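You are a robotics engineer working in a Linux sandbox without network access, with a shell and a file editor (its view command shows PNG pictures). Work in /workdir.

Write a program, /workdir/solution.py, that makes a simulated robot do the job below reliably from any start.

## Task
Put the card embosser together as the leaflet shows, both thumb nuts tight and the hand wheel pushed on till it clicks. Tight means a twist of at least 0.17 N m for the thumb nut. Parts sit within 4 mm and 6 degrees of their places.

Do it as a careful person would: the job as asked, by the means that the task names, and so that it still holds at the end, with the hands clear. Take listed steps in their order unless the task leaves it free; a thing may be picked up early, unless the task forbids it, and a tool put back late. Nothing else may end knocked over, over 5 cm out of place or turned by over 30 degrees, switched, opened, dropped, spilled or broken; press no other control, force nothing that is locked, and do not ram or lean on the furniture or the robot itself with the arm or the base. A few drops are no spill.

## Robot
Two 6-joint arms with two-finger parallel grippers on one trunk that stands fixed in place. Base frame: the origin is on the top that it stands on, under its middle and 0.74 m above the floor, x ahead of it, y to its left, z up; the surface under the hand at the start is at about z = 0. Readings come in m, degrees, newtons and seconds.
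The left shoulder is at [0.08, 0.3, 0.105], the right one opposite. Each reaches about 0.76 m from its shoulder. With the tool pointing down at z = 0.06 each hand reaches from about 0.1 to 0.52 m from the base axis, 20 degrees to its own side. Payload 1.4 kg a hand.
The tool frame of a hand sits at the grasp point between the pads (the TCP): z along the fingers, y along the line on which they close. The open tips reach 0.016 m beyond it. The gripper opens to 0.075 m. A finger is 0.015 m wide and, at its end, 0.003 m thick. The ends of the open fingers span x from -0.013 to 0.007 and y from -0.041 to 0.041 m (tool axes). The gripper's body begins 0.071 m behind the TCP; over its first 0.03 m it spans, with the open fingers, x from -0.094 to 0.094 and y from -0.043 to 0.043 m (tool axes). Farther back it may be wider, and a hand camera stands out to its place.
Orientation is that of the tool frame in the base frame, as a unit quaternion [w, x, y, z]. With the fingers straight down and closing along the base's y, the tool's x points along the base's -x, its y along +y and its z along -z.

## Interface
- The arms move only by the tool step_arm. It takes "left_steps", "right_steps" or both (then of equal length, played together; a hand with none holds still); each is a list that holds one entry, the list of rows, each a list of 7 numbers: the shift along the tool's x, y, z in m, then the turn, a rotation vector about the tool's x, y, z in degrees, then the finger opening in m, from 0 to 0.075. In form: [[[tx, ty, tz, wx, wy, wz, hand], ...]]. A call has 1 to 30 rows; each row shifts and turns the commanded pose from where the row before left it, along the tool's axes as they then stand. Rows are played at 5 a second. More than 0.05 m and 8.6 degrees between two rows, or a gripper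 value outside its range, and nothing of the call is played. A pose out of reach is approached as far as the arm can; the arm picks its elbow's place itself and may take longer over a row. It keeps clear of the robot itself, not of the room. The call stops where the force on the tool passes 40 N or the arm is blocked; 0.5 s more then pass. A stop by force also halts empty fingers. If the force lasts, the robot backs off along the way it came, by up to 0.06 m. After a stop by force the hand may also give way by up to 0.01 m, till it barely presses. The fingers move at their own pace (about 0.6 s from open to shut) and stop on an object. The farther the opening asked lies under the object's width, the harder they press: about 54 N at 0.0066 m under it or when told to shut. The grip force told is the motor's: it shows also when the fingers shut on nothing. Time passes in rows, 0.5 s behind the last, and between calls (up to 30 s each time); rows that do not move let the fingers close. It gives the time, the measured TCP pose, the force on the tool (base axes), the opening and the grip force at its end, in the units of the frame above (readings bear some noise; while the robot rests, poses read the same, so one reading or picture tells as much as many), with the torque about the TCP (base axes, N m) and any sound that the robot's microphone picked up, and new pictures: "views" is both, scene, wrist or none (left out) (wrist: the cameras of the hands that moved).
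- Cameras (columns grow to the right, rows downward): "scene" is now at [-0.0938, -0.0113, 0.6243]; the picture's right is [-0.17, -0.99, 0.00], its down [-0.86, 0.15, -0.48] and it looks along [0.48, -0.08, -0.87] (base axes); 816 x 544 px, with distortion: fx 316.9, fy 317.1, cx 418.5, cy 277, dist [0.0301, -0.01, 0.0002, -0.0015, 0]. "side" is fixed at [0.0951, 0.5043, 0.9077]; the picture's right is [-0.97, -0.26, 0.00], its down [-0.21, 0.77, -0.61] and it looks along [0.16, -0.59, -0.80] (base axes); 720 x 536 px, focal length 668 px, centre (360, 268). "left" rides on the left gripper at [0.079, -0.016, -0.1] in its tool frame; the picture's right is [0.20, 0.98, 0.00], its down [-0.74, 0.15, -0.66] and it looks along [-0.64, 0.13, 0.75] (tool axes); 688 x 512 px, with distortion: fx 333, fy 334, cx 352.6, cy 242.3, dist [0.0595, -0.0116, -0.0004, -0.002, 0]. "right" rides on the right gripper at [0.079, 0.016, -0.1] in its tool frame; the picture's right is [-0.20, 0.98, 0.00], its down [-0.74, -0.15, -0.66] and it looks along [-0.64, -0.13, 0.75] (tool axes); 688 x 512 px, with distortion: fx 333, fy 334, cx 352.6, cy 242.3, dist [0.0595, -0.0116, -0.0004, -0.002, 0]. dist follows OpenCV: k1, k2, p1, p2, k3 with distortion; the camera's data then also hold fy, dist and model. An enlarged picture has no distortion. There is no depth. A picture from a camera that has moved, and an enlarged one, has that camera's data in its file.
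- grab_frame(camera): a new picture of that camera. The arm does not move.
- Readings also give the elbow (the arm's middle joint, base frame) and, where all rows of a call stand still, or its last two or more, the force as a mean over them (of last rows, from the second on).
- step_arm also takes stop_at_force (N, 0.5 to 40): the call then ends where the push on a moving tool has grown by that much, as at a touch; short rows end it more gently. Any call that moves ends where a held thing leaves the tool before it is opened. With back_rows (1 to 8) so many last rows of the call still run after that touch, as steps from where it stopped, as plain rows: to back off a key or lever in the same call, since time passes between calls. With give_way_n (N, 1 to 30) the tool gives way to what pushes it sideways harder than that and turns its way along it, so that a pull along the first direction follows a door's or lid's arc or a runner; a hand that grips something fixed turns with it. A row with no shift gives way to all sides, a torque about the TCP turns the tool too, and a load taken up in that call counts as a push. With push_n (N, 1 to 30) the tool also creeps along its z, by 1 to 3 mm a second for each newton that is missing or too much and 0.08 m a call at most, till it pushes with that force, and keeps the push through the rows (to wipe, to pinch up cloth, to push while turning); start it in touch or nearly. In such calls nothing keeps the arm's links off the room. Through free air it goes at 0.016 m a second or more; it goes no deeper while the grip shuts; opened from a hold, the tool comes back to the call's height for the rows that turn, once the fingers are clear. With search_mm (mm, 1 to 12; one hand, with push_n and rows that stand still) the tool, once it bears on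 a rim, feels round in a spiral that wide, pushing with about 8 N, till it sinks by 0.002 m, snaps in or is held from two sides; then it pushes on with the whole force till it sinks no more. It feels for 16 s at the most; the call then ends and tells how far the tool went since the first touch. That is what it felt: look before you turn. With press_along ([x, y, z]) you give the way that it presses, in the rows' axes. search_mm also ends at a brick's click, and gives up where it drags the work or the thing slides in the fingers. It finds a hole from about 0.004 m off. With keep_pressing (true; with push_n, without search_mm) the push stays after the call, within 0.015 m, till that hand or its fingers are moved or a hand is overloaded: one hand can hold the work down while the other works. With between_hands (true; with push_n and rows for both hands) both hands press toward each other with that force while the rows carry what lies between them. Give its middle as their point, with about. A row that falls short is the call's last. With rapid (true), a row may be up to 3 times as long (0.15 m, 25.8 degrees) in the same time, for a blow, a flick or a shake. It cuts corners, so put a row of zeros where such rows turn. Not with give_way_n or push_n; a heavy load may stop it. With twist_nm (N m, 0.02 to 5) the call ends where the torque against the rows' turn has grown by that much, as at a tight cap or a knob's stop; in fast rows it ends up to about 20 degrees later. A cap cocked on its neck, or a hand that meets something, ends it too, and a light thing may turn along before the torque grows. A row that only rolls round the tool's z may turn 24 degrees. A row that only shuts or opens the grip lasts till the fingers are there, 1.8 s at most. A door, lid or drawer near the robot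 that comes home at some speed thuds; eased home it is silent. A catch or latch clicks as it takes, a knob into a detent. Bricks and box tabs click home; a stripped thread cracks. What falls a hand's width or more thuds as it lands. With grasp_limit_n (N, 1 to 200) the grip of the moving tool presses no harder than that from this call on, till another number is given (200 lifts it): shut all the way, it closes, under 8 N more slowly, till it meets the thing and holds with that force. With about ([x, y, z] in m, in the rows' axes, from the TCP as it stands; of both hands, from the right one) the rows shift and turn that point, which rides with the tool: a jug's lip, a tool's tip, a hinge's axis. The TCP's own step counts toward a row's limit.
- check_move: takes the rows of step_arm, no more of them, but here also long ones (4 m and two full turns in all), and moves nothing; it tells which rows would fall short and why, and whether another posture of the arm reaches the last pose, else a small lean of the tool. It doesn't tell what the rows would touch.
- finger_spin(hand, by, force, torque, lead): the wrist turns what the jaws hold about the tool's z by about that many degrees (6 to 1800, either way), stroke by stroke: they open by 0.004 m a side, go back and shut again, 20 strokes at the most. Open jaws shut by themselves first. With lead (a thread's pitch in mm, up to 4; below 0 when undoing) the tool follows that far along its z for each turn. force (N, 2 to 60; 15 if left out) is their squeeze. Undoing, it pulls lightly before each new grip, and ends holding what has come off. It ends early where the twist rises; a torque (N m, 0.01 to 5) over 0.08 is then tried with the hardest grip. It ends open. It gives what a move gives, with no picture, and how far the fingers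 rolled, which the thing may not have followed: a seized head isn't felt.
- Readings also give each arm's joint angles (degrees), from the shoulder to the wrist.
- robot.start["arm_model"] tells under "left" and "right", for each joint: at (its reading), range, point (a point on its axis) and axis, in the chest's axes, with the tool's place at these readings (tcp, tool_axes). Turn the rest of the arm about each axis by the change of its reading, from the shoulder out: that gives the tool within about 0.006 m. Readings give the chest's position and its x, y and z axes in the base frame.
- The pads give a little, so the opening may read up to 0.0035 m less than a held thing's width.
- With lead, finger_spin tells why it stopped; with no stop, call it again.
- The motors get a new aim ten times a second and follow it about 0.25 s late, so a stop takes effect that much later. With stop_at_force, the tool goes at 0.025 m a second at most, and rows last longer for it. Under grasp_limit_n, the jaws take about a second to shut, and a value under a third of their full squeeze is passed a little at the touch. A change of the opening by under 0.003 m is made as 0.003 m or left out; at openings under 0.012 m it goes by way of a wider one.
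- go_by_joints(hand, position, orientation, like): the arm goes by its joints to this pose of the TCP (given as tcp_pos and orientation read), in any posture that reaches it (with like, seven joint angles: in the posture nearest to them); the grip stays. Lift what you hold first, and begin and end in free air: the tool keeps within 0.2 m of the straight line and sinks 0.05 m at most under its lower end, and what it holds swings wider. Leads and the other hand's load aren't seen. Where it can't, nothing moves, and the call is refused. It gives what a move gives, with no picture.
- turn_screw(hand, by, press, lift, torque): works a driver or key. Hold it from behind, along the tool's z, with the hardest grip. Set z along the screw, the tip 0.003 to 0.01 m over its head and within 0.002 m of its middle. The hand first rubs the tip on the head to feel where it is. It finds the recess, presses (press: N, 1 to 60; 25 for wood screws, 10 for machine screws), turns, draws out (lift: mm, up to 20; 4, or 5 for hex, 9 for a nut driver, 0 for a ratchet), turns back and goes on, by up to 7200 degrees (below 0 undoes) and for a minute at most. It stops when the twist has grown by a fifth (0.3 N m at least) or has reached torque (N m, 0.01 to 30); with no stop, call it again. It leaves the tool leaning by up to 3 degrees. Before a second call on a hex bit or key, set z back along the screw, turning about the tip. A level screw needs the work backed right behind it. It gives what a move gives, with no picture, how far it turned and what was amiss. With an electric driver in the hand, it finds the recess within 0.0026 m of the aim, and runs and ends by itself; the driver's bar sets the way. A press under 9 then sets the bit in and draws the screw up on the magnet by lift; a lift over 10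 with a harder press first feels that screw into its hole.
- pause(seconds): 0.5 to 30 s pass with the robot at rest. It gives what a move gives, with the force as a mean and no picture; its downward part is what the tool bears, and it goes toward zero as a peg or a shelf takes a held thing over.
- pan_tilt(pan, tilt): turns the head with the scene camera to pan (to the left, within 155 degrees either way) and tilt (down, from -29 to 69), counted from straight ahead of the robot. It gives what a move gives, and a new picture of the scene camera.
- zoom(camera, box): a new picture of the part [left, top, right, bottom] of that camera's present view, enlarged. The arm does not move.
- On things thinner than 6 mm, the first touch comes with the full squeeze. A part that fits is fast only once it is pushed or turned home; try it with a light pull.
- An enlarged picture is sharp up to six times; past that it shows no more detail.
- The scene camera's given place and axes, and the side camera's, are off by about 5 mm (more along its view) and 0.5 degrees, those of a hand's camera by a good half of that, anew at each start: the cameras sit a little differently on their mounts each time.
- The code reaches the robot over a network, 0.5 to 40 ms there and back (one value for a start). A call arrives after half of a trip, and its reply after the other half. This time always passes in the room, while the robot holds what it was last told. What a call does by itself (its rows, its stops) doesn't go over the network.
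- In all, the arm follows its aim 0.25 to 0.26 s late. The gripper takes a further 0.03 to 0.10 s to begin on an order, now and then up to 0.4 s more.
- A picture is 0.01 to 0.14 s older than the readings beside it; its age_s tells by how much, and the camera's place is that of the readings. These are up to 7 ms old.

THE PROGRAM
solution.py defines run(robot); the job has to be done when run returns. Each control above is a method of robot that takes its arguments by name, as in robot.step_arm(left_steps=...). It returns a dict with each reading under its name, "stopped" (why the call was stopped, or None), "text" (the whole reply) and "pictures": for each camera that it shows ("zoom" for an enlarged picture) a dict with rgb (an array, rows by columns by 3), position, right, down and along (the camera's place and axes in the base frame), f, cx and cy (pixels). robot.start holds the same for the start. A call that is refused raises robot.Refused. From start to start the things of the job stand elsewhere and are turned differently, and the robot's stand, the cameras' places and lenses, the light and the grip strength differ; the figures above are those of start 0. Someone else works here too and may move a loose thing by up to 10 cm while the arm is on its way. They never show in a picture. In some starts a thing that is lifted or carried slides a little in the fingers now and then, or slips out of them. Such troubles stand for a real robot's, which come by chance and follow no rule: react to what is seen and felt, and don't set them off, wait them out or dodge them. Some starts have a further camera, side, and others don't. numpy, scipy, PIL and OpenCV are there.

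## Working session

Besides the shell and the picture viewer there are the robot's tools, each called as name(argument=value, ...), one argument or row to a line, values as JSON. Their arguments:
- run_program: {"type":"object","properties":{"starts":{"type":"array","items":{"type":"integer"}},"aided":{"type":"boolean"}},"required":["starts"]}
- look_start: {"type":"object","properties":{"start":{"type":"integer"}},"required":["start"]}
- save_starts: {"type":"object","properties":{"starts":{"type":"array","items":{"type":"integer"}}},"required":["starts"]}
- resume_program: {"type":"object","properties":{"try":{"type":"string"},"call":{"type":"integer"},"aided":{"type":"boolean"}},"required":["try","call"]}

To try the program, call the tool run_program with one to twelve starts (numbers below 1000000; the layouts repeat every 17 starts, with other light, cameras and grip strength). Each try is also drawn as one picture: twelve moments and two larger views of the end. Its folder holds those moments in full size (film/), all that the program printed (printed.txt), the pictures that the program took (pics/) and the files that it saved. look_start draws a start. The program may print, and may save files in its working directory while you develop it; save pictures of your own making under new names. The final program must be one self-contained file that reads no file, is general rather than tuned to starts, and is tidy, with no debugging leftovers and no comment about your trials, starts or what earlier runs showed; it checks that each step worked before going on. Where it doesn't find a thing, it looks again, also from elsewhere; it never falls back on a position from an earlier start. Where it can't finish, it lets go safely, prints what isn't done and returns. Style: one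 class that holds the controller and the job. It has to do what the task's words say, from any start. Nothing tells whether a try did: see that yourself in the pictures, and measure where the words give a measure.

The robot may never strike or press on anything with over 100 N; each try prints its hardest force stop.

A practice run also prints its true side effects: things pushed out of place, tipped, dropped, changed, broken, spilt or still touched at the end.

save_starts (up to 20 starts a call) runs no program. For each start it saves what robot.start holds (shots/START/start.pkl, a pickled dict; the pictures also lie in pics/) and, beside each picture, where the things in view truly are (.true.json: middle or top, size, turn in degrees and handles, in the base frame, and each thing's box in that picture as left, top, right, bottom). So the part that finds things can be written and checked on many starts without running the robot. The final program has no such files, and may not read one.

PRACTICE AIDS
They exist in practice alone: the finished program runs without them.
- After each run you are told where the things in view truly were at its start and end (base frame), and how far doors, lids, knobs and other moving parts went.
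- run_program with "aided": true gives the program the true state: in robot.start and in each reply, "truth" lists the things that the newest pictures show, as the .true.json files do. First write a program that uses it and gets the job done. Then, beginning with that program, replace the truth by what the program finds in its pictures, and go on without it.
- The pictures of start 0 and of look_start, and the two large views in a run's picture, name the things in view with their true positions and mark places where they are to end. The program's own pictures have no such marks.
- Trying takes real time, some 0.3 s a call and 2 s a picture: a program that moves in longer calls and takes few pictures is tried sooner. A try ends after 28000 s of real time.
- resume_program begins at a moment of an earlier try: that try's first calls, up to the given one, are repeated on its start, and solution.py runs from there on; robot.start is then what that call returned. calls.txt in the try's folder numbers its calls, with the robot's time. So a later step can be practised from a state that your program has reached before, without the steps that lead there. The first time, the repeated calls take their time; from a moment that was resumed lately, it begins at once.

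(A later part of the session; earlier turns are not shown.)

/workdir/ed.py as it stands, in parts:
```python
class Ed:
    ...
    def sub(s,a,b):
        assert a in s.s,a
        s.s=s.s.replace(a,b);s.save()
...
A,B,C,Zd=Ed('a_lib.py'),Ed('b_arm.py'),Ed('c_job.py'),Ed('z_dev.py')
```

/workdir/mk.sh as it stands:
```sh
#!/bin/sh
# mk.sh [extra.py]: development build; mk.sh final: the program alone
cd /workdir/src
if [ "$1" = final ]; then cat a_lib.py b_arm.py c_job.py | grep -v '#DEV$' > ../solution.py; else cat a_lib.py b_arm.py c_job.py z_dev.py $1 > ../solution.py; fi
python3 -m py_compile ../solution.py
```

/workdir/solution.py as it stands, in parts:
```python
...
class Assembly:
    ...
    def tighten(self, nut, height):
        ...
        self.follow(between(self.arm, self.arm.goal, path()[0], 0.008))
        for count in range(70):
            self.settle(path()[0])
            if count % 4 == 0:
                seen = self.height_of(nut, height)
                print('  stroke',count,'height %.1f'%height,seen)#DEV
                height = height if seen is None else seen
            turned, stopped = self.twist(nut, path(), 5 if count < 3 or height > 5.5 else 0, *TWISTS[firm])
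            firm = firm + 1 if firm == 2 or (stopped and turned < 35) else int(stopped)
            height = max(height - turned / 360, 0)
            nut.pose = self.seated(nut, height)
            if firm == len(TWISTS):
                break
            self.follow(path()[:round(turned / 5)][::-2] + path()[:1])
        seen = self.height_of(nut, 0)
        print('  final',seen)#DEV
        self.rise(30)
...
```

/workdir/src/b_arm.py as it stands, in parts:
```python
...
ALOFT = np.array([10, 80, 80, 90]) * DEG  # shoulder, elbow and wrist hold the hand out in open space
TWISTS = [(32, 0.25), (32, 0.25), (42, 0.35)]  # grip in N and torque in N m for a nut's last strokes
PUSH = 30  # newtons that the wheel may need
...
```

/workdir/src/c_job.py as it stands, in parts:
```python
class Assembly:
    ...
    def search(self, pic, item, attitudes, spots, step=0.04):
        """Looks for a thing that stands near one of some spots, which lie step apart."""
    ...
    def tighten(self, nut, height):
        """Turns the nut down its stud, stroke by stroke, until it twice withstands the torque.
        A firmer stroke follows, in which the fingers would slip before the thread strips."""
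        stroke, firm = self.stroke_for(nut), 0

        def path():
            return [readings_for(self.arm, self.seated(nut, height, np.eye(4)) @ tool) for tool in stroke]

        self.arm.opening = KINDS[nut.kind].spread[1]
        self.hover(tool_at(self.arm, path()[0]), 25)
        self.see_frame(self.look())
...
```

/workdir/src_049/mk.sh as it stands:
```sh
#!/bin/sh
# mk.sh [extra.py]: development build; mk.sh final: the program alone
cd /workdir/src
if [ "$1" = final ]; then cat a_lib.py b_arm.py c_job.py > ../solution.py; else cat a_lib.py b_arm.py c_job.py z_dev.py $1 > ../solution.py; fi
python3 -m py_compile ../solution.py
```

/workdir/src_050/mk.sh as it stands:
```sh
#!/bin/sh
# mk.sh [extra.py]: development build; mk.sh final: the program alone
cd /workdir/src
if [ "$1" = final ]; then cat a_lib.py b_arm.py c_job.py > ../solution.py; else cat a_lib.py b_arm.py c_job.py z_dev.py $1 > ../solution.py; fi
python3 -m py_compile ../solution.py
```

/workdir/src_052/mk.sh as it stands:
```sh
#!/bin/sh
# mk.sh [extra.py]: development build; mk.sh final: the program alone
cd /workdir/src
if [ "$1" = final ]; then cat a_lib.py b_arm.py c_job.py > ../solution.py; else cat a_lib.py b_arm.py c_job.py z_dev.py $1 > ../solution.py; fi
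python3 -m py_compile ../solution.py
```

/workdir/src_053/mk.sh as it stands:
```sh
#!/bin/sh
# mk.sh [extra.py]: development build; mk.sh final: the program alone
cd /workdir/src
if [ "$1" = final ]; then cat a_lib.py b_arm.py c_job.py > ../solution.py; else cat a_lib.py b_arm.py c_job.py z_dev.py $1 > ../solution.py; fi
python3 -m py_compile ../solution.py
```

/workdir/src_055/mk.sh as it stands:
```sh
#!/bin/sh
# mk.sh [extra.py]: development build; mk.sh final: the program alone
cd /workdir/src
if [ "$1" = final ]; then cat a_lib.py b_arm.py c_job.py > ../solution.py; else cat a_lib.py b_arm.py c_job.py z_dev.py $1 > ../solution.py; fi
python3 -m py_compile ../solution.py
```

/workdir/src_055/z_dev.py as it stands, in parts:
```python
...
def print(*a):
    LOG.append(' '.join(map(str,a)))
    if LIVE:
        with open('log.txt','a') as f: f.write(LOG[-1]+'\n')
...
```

resume_program(
  try="058_start180",
  call=582,
  aided=true,
)

```text
start 180: the program ran to its end; ended at 1844 s after 95 calls; force stops 0; side effects: none; picture: runs/059_start180/film.png
truly, at the start (base frame, m): rubber roller middle [0.399, -0.281, 0.022], turned -167.0 degrees; fluted roller middle [0.462, -0.277, 0.022], turned -167.0 degrees; bearing block middle [0.281, -0.327, 0.016], turned -77.0 degrees; pressure block middle [0.235, -0.338, 0.015], turned -77.0 degrees; bearing block middle [0.291, -0.371, 0.016], turned -77.0 degrees; pressure block middle [0.245, -0.382, 0.015], turned -77.0 degrees; bridge plate middle [0.325, -0.263, 0.018], turned -77.0 degrees; feed table middle [0.231, -0.255, 0.03], turned -77.0 degrees; thumb nut middle [0.304, -0.415, 0.013], turned -77.0 degrees; thumb nut middle [0.255, -0.427, 0.013], turned -77.0 degrees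; hand wheel middle [0.355, -0.387, 0.032], turned 13.0 degrees; parts board middle [0.352, -0.298, 0.007], turned -77.0 degrees; tie ribbon middle [0.364, 0.105, 0.001]; leaflet middle [0.634, -0.27, 0.133], turned -90.0 degrees; leaflet middle [0.634, 0.16, 0.133], turned -90.0 degrees; leaflet middle [0.634, 0.59, 0.133], turned -90.0 degrees
truly, at the end (base frame, m): rubber roller middle [0.38, -0.056, 0.046], turned -180.0 degrees; fluted roller middle [0.38, -0.067, 0.078], turned -180.0 degrees; bearing block middle [0.38, -0.005, 0.062], turned -90.0 degrees; pressure block middle [0.38, -0.005, 0.093], turned -90.0 degrees; bearing block middle [0.38, -0.125, 0.062], turned -90.0 degrees; pressure block middle [0.38, -0.125, 0.093], turned -90.0 degrees; bridge plate middle [0.38, -0.064, 0.106], turned -90.0 degrees; feed table middle [0.326, -0.065, 0.038], turned -90.0 degrees; thumb nut middle [0.363, -0.125, 0.117], turned -128.0 degrees; thumb nut middle [0.397, -0.005, 0.117], turned -58.0 degrees; hand wheel middle [0.354, -0.388, 0.032], turned 13.0 degrees; parts board middle [0.351, -0.298, 0.007], turned -77.0 degrees; tie ribbon middle [0.364, 0.105, 0.001]; leaflet middle [0.634, -0.27, 0.133], turned -90.0 degrees; leaflet middle [0.634, 0.59, 0.133], turned -90.0 degrees; leaflet middle [0.634, 0.16, 0.133], turned -90.0 degrees
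== call 677 t 1844 real 139 end unfitted ['hand wheel']
```

```bash
cd /workdir && grep "YAW\|crack\|heard\|stroke \|stopped after" runs/059_start180/log.txt | cut -c1-200
```

```text
  stroke 60 25
  YAW -23.0
  stopped after 51 [0.2, 0.08, -0.08]
  YAW 42 0.5 turned 51 True -53.0
  YAW 42 0.5 turned 118 False -53.0
  YAW 42 3 turned 118 False -54.0
  YAW 42 3 turned 118 False -53.0
  YAW 200 3 turned 118 False -54.0
  YAW 200 3 turned 118 False -54.0
  YAW 200 3 turned 119 False -59.0
  stroke 60 10
  YAW -115.0
  YAW 42 0.5 turned 118 False -118.0
  YAW 42 0.5 turned 118 False -119.0
  YAW 42 3 turned 117 False -119.0
  YAW 42 3 turned 118 False -120.0
  YAW 200 3 turned 115 False -126.0
  YAW 200 3 turned 115 False -127.0
  YAW 200 3 turned 115 False -128.0
```

```bash
cd /workdir && python3 - <<'E'
import glob,re,collections
free=0;iso=0;halves=collections.Counter()
for f in sorted(glob.glob('runs/0[45]*/log.txt')):
    for seg in open(f).read().split('== call')[1:]:
        m=re.search(r'  stroke (\d+) (\d+)\n',seg)
        if not m or '  final' not in seg: continue
        halves[m.groups()]+=1
        calls=[int(x) for x in re.findall(r'! (\d+) step_arm stopped in row \d+ \(right hand\): the torque',seg)]
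        if calls and max(b-a for a,b in zip(calls,calls[1:]+calls[-1:]))>10: iso+=1;print(f,calls)
        free+=1
print(free,iso,halves)
E
cat > /tmp/e.py <<'E'
from ed import *
B.sub("(42, 0.35)]","(45, 0.8)]")
C.sub("A firmer stroke follows, in which the fingers would slip before the thread strips.","A firmer stroke follows, in which the fingers slip on the nut well before its thread strips.")
E
python3 /tmp/e.py;./mk.sh /workdir/dev/x64.py
```

```text
runs/049_start113/log.txt [781, 876, 882]
runs/049_start119/log.txt [546, 583, 590]
runs/053_start168/log.txt [564, 659, 665]
208 3 Counter({('60', '10'): 107, ('60', '20'): 60, ('60', '25'): 21, ('60', '15'): 20})
```

run_program(
  starts=[180,178,185,190],
  aided=true,
)

```text
start 180: the program ran to its end; ended at 1907 s after 792 calls; force stops 0; side effects: none; picture: runs/060_start180/film.png
truly, at the start (base frame, m): rubber roller middle [0.399, -0.281, 0.022], turned -167.0 degrees; fluted roller middle [0.462, -0.277, 0.022], turned -167.0 degrees; bearing block middle [0.281, -0.327, 0.016], turned -77.0 degrees; pressure block middle [0.235, -0.338, 0.015], turned -77.0 degrees; bearing block middle [0.291, -0.371, 0.016], turned -77.0 degrees; pressure block middle [0.245, -0.382, 0.015], turned -77.0 degrees; bridge plate middle [0.325, -0.263, 0.018], turned -77.0 degrees; feed table middle [0.231, -0.255, 0.03], turned -77.0 degrees; thumb nut middle [0.304, -0.415, 0.013], turned -77.0 degrees; thumb nut middle [0.255, -0.427, 0.013], turned -77.0 degrees; hand wheel middle [0.355, -0.387, 0.032], turned 13.0 degrees; parts board middle [0.352, -0.298, 0.007], turned -77.0 degrees; tie ribbon middle [0.364, 0.105, 0.001]; leaflet middle [0.634, -0.27, 0.133], turned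 -90.0 degrees; leaflet middle [0.634, 0.16, 0.133], turned -90.0 degrees; leaflet middle [0.634, 0.59, 0.133], turned -90.0 degrees
truly, at the end (base frame, m): rubber roller middle [0.38, -0.056, 0.046], turned 180.0 degrees; fluted roller middle [0.38, -0.067, 0.078], turned -180.0 degrees; bearing block middle [0.38, -0.005, 0.062], turned -91.0 degrees; pressure block middle [0.38, -0.005, 0.093], turned -90.0 degrees; bearing block middle [0.38, -0.125, 0.062], turned -90.0 degrees; pressure block middle [0.38, -0.125, 0.093], turned -90.0 degrees; bridge plate middle [0.38, -0.064, 0.106], turned -91.0 degrees; feed table middle [0.326, -0.065, 0.038], turned -90.0 degrees; thumb nut middle [0.363, -0.125, 0.117], turned -121.0 degrees; thumb nut middle [0.397, -0.005, 0.117], turned -58.0 degrees; hand wheel middle [0.38, 0.016, 0.046], turned 180.0 degrees; tie ribbon middle [0.364, 0.105, 0.001]; leaflet middle [0.634, 0.16, 0.133], turned -90.0 degrees; parts board middle [0.352, -0.298, 0.007], turned -77.0 degrees; leaflet middle [0.634, 0.59, 0.133], turned -90.0 degrees; leaflet middle [0.634, -0.27, 0.133], turned -90.0 degrees
== call 792 t 1907 real 914 end unfitted []

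start 178: the program ran to its end; ended at 1878 s after 803 calls; force stops 0; side effects: none; picture: runs/060_start178/film.png
truly, at the start (base frame, m): rubber roller middle [0.391, -0.275, 0.022], turned -171.0 degrees; fluted roller middle [0.455, -0.275, 0.022], turned -171.0 degrees; bearing block middle [0.27, -0.311, 0.016], turned -81.0 degrees; pressure block middle [0.223, -0.318, 0.015], turned -81.0 degrees; bearing block middle [0.277, -0.356, 0.016], turned -81.0 degrees; pressure block middle [0.23, -0.363, 0.015], turned -81.0 degrees; bridge plate middle [0.319, -0.251, 0.018], turned -81.0 degrees; feed table middle [0.226, -0.235, 0.03], turned -81.0 degrees; thumb nut middle [0.286, -0.401, 0.013], turned -81.0 degrees; thumb nut middle [0.236, -0.409, 0.013], turned -81.0 degrees; hand wheel middle [0.339, -0.377, 0.032], turned 9.0 degrees; parts board middle [0.343, -0.288, 0.007], turned -81.0 degrees; tie ribbon middle [0.364, 0.105, 0.001]; leaflet middle [0.634, -0.27, 0.133], turned -90.0 degrees; leaflet middle [0.634, 0.16, 0.133], turned -90.0 degrees; leaflet middle [0.634, 0.59, 0.133], turned -90.0 degrees
truly, at the end (base frame, m): rubber roller middle [0.38, -0.056, 0.046], turned -180.0 degrees; fluted roller middle [0.38, -0.067, 0.078], turned -180.0 degrees; bearing block middle [0.38, -0.125, 0.062], turned -90.0 degrees; pressure block middle [0.38, -0.005, 0.093], turned -90.0 degrees; bearing block middle [0.38, -0.005, 0.062], turned -90.0 degrees; pressure block middle [0.38, -0.125, 0.093], turned -90.0 degrees; bridge plate middle [0.38, -0.065, 0.106], turned -90.0 degrees; feed table middle [0.326, -0.065, 0.038], turned -90.0 degrees; thumb nut middle [0.363, -0.125, 0.117], turned -130.0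 degrees; thumb nut middle [0.397, -0.005, 0.117], turned -95.0 degrees; hand wheel middle [0.38, 0.016, 0.046], turned 180.0 degrees; tie ribbon middle [0.364, 0.105, 0.001]; leaflet middle [0.634, 0.16, 0.133], turned -90.0 degrees; parts board middle [0.343, -0.288, 0.007], turned -81.0 degrees; leaflet middle [0.634, 0.59, 0.133], turned -90.0 degrees; leaflet middle [0.634, -0.27, 0.133], turned -90.0 degrees
== call 803 t 1878 real 892 end unfitted []

start 185: the program ran to its end; ended at 1809 s after 707 calls; force stops 0; side effects: none; picture: runs/060_start185/film.png
truly, at the start (base frame, m): rubber roller middle [0.406, -0.321, 0.022], turned 179.0 degrees; fluted roller middle [0.468, -0.331, 0.022], turned 179.0 degrees; bearing block middle [0.28, -0.336, 0.016], turned -91.0 degrees; pressure block middle [0.233, -0.335, 0.015], turned -91.0 degrees; bearing block middle [0.28, -0.381, 0.016], turned -91.0 degrees; pressure block middle [0.233, -0.38, 0.015], turned -91.0 degrees; bridge plate middle [0.339, -0.285, 0.018], turned -91.0 degrees; feed table middle [0.249, -0.254, 0.03], turned -91.0 degrees; thumb nut middle [0.281, -0.427, 0.013], turned -91.0 degrees; thumb nut middle [0.231, -0.426, 0.013], turned -91.0 degrees; hand wheel middle [0.337, -0.413, 0.032], turned -1.0 degrees; parts board middle [0.356, -0.325, 0.007], turned -91.0 degrees; tie ribbon middle [0.364, 0.105, 0.001]; leaflet middle [0.634, -0.27, 0.133], turned -90.0 degrees; leaflet middle [0.634, 0.16, 0.133], turned -90.0 degrees; leaflet middle [0.634, 0.59, 0.133], turned -90.0 degrees
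truly, at the end (base frame, m): rubber roller middle [0.38, -0.056, 0.046], turned -180.0 degrees; fluted roller middle [0.38, -0.067, 0.078], turned 180.0 degrees; bearing block middle [0.38, -0.125, 0.062], turned -90.0 degrees; pressure block middle [0.38, -0.005, 0.093], turned -90.0 degrees; bearing block middle [0.38, -0.005, 0.062], turned -90.0 degrees; pressure block middle [0.38, -0.125, 0.093], turned -90.0 degrees; bridge plate middle [0.38, -0.066, 0.106], turned -90.0 degrees; feed table middle [0.326, -0.065, 0.038], turned -90.0 degrees; thumb nut middle [0.363, -0.125, 0.117], turned 146.0 degrees; thumb nut middle [0.397, -0.005, 0.117], turned -32.0 degrees; hand wheel middle [0.38, 0.016, 0.046], turned -180.0 degrees; tie ribbon middle [0.364, 0.105, 0.001]; leaflet middle [0.634, 0.16, 0.133], turned -90.0 degrees; leaflet middle [0.634, 0.59, 0.133], turned -90.0 degrees; leaflet middle [0.634, -0.27, 0.133], turned -90.0 degrees; parts board middle [0.355, -0.325, 0.007], turned -91.0 degrees
== call 707 t 1808 real 808 end unfitted []

start 190: the program ran to its end; ended at 1858 s after 741 calls; force stops 0; side effects: none; picture: runs/060_start190/film.png
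truly, at the start (base frame, m): rubber roller middle [0.395, -0.267, 0.022], turned -170.0 degrees; fluted roller middle [0.459, -0.266, 0.022], turned -170.0 degrees; bearing block middle [0.275, -0.305, 0.016], turned -80.0 degrees; pressure block middle [0.228, -0.313, 0.015], turned -80.0 degrees; bearing block middle [0.282, -0.349, 0.016], turned -80.0 degrees; pressure block middle [0.236, -0.357, 0.015], turned -80.0 degrees; bridge plate middle [0.323, -0.244, 0.018], turned -80.0 degrees; feed table middle [0.229, -0.229, 0.03], turned -80.0 degrees; thumb nut middle [0.292, -0.394, 0.013], turned -80.0 degrees; thumb nut middle [0.243, -0.403, 0.013], turned -80.0 degrees; hand wheel middle [0.345, -0.37, 0.032], turned 10.0 degrees; parts board middle [0.348, -0.28, 0.007], turned -80.0 degrees; tie ribbon middle [0.364, 0.105, 0.001]; leaflet middle [0.634, -0.27, 0.133], turned -90.0 degrees; leaflet middle [0.634, 0.16, 0.133], turned -90.0 degrees; leaflet middle [0.634, 0.59, 0.133], turned -90.0 degrees
truly, at the end (base frame, m): rubber roller middle [0.38, -0.056, 0.046], turned 0.0 degrees; fluted roller middle [0.38, -0.067, 0.078], turned -180.0 degrees; bearing block middle [0.38, -0.125, 0.062], turned -90.0 degrees; pressure block middle [0.38, -0.005, 0.093], turned 90.0 degrees; bearing block middle [0.38, -0.005, 0.062], turned -90.0 degrees; pressure block middle [0.38, -0.125, 0.093], turned -90.0 degrees; bridge plate middle [0.38, -0.064, 0.106], turned -90.0 degrees; feed table middle [0.326, -0.066, 0.038], turned -90.0 degrees; thumb nut middle [0.397, -0.005, 0.117], turned -96.0 degrees; thumb nut middle [0.363, -0.125, 0.117], turned -112.0 degrees; hand wheel middle [0.38, 0.016, 0.046], turned -180.0 degrees; tie ribbon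 middle [0.364, 0.105, 0.001]; leaflet middle [0.634, 0.16, 0.133], turned -90.0 degrees; parts board middle [0.348, -0.28, 0.007], turned -80.0 degrees; leaflet middle [0.634, 0.59, 0.133], turned -90.0 degrees; leaflet middle [0.634, -0.27, 0.133], turned -90.0 degrees
== call 741 t 1858 real 849 end unfitted []
```

```bash
cd /workdir && for d in runs/060_*; do echo $d; grep -h "YAW" $d/log.txt | cut -c7- | tr '\n' ';'; echo; grep -h "TIGHT\|crack\|Trouble" $d/log.txt | cut -c1-330; done
```

```text
runs/060_start178
32 turned 29 True -113.0;32 turned 26 True -117.0;45 turned 116 False -127.0;32 turned 47 True -56.0;32 turned 14 True -56.0;45 turned 118 False -92.0;
  TIGHT free 0.05 0.02/0 -0.05/0 0.02/0 0.10/0 0.11/0 0.16/0 0.21/0 0.25/1 0.30/1 0.36/1 0.38/1 0.40/2 0.43/2 0.44/2 0.49/3
  TIGHT free 0.06 0.15/0 0.29/0 0.29/0 0.22/0 0.23/0 0.23/0 0.21/0 0.15/0 0.15/0 0.15/0 0.10/0 0.08/0 0.05/0 0.02/0 -0.01/0 0.06/0 0.08/0 0.12/0 0.18/0 0.23/0 0.32/0 0.41/0 0.41/1 0.49/1 0.54/1 0.55/1 0.59/1 0.58/1 0.54/2 0.53/2 0.52/2 0.51/2 0.51/2 0.49/2 0.47/3
runs/060_start180
32 turned 56 True -110.0;32 turned 22 True -112.0;45 turned 118 False -118.0;32 turned 43 True -17.0;32 turned 12 True -21.0;45 turned 118 False -56.0;
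  TIGHT free 0.03 0.10/0 0.24/1 0.29/1 0.37/1 0.44/2 0.47/2 0.49/3
  TIGHT free 0.05 0.19/0 0.24/0 0.23/0 0.20/0 0.18/0 0.18/0 0.14/0 0.11/0 0.08/0 0.08/0 0.04/0 0.03/0 -0.02/0 0.09/0 0.07/0 0.11/0 0.14/0 0.24/0 0.34/0 0.41/1 0.48/1 0.55/1 0.54/1 0.62/1 0.61/1 0.62/2 0.69/2 0.59/2 0.55/2 0.48/2 0.58/3
runs/060_start185
32 turned 36 True 162.0;32 turned 5 True 158.0;45 turned 118 False 149.0;32 turned 47 True -17.0;32 turned 13 True -19.0;45 turned 117 False -29.0;
  TIGHT free 0.06 0.04/0 0.15/0 0.28/0 0.34/1 0.36/1 0.36/1 0.31/1 0.32/2 0.28/2 0.27/2 0.28/2 0.30/3
  TIGHT free 0.02 0.15/0 0.26/0 0.41/1 0.54/1 0.52/2 0.57/2 0.56/3
runs/060_start190
32 turned 41 True -96.0;32 turned 10 True -100.0;45 turned 118 False -109.0;32 turned 38 True -81.0;32 turned 7 True -84.0;45 turned 118 False -93.0;
  TIGHT free 0.04 0.11/0 0.30/0 0.29/1 0.36/1 0.47/1 0.46/2 0.45/2 0.45/3
  TIGHT free 0.03 0.11/0 0.29/0 0.32/0 0.34/1 0.35/1 0.34/1 0.32/2 0.31/2 0.28/2 0.29/2 0.22/2 0.26/2 0.22/3
```

```bash
cd /workdir && cat > /tmp/e.py <<'E'
from ed import *
B.sub("TWISTS = [(32, 0.25), (32, 0.25), (45, 0.8)]","TWISTS = [(32, 0.25)] * 2 + [(45, 0.8)] * 2")
C.sub("A firmer stroke follows, in which the fingers slip on the nut well before its thread strips.","Two firmer strokes follow, in which the fingers slip on the nut before its thread could strip.")
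C.sub("if firm == 2 or (stopped","if firm >= 2 or (stopped")
E
python3 /tmp/e.py; cp -r src src_061; ./mk.sh final; sed -n '/def twist/,/def staging_for/p' solution.py
```

```text
    def twist(self, nut, path, force, grip, torque):
        """Grips the nut and turns it through a stroke, bearing down on it with a force.
        Gives the degrees turned and whether the torque has ended the stroke."""
        spread = KINDS[nut.kind].spread[1]
        self.set_fingers(0.0, grip)
        if not self.holding(nut):
            self.set_fingers(spread)
            nut.pose = None
            raise RuntimeError("the thumb nut isn't on its stud")
        start = self.tool()
        leads = [bend(self.arm, readings, nut.pose[:3, 3], -Z * force) for readings in path[1:-2]]
        stopped = not self.follow(path[1:], np.vstack([leads, np.zeros((2, 6))]), twist_nm=torque)
        turned = -difference(self.tool(), start)[5] / DEG
        self.set_fingers(spread)
        self.moor()
        return turned, stopped

    def tighten(self, nut, height):
        """Turns the nut down its stud, stroke by stroke, until it twice withstands the torque.
        Two firmer strokes follow, in which the fingers slip on the nut before its thread could strip."""
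        stroke, firm = self.stroke_for(nut), 0

        def path():
            return [readings_for(self.arm, self.seated(nut, height, np.eye(4)) @ tool) for tool in stroke]

        self.arm.opening = KINDS[nut.kind].spread[1]
        self.hover(tool_at(self.arm, path()[0]), 25)
        self.see_frame(self.look())
        self.follow(between(self.arm, self.arm.goal, path()[0], 0.008))
        for count in range(70):
            self.settle(path()[0])
            if count % 4 == 0:
                seen = self.height_of(nut, height)
                height = height if seen is None else seen
            turned, stopped = self.twist(nut, path(), 5 if count < 3 or height > 5.5 else 0, *TWISTS[firm])
            firm = firm + 1 if firm >= 2 or (stopped and turned < 35) else int(stopped)
            height = max(height - turned / 360, 0)
            nut.pose = self.seated(nut, height)
            if firm == len(TWISTS):
                break
            self.follow(path()[:round(turned / 5)][::-2] + path()[:1])
        seen = self.height_of(nut, 0)
        self.rise(30)
        nut.pose = None if seen is None else self.seated(nut, seen)
        if firm < len(TWISTS):
            raise RuntimeError("the thumb nut doesn't get tight")

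    def staging_for(self, part):
```

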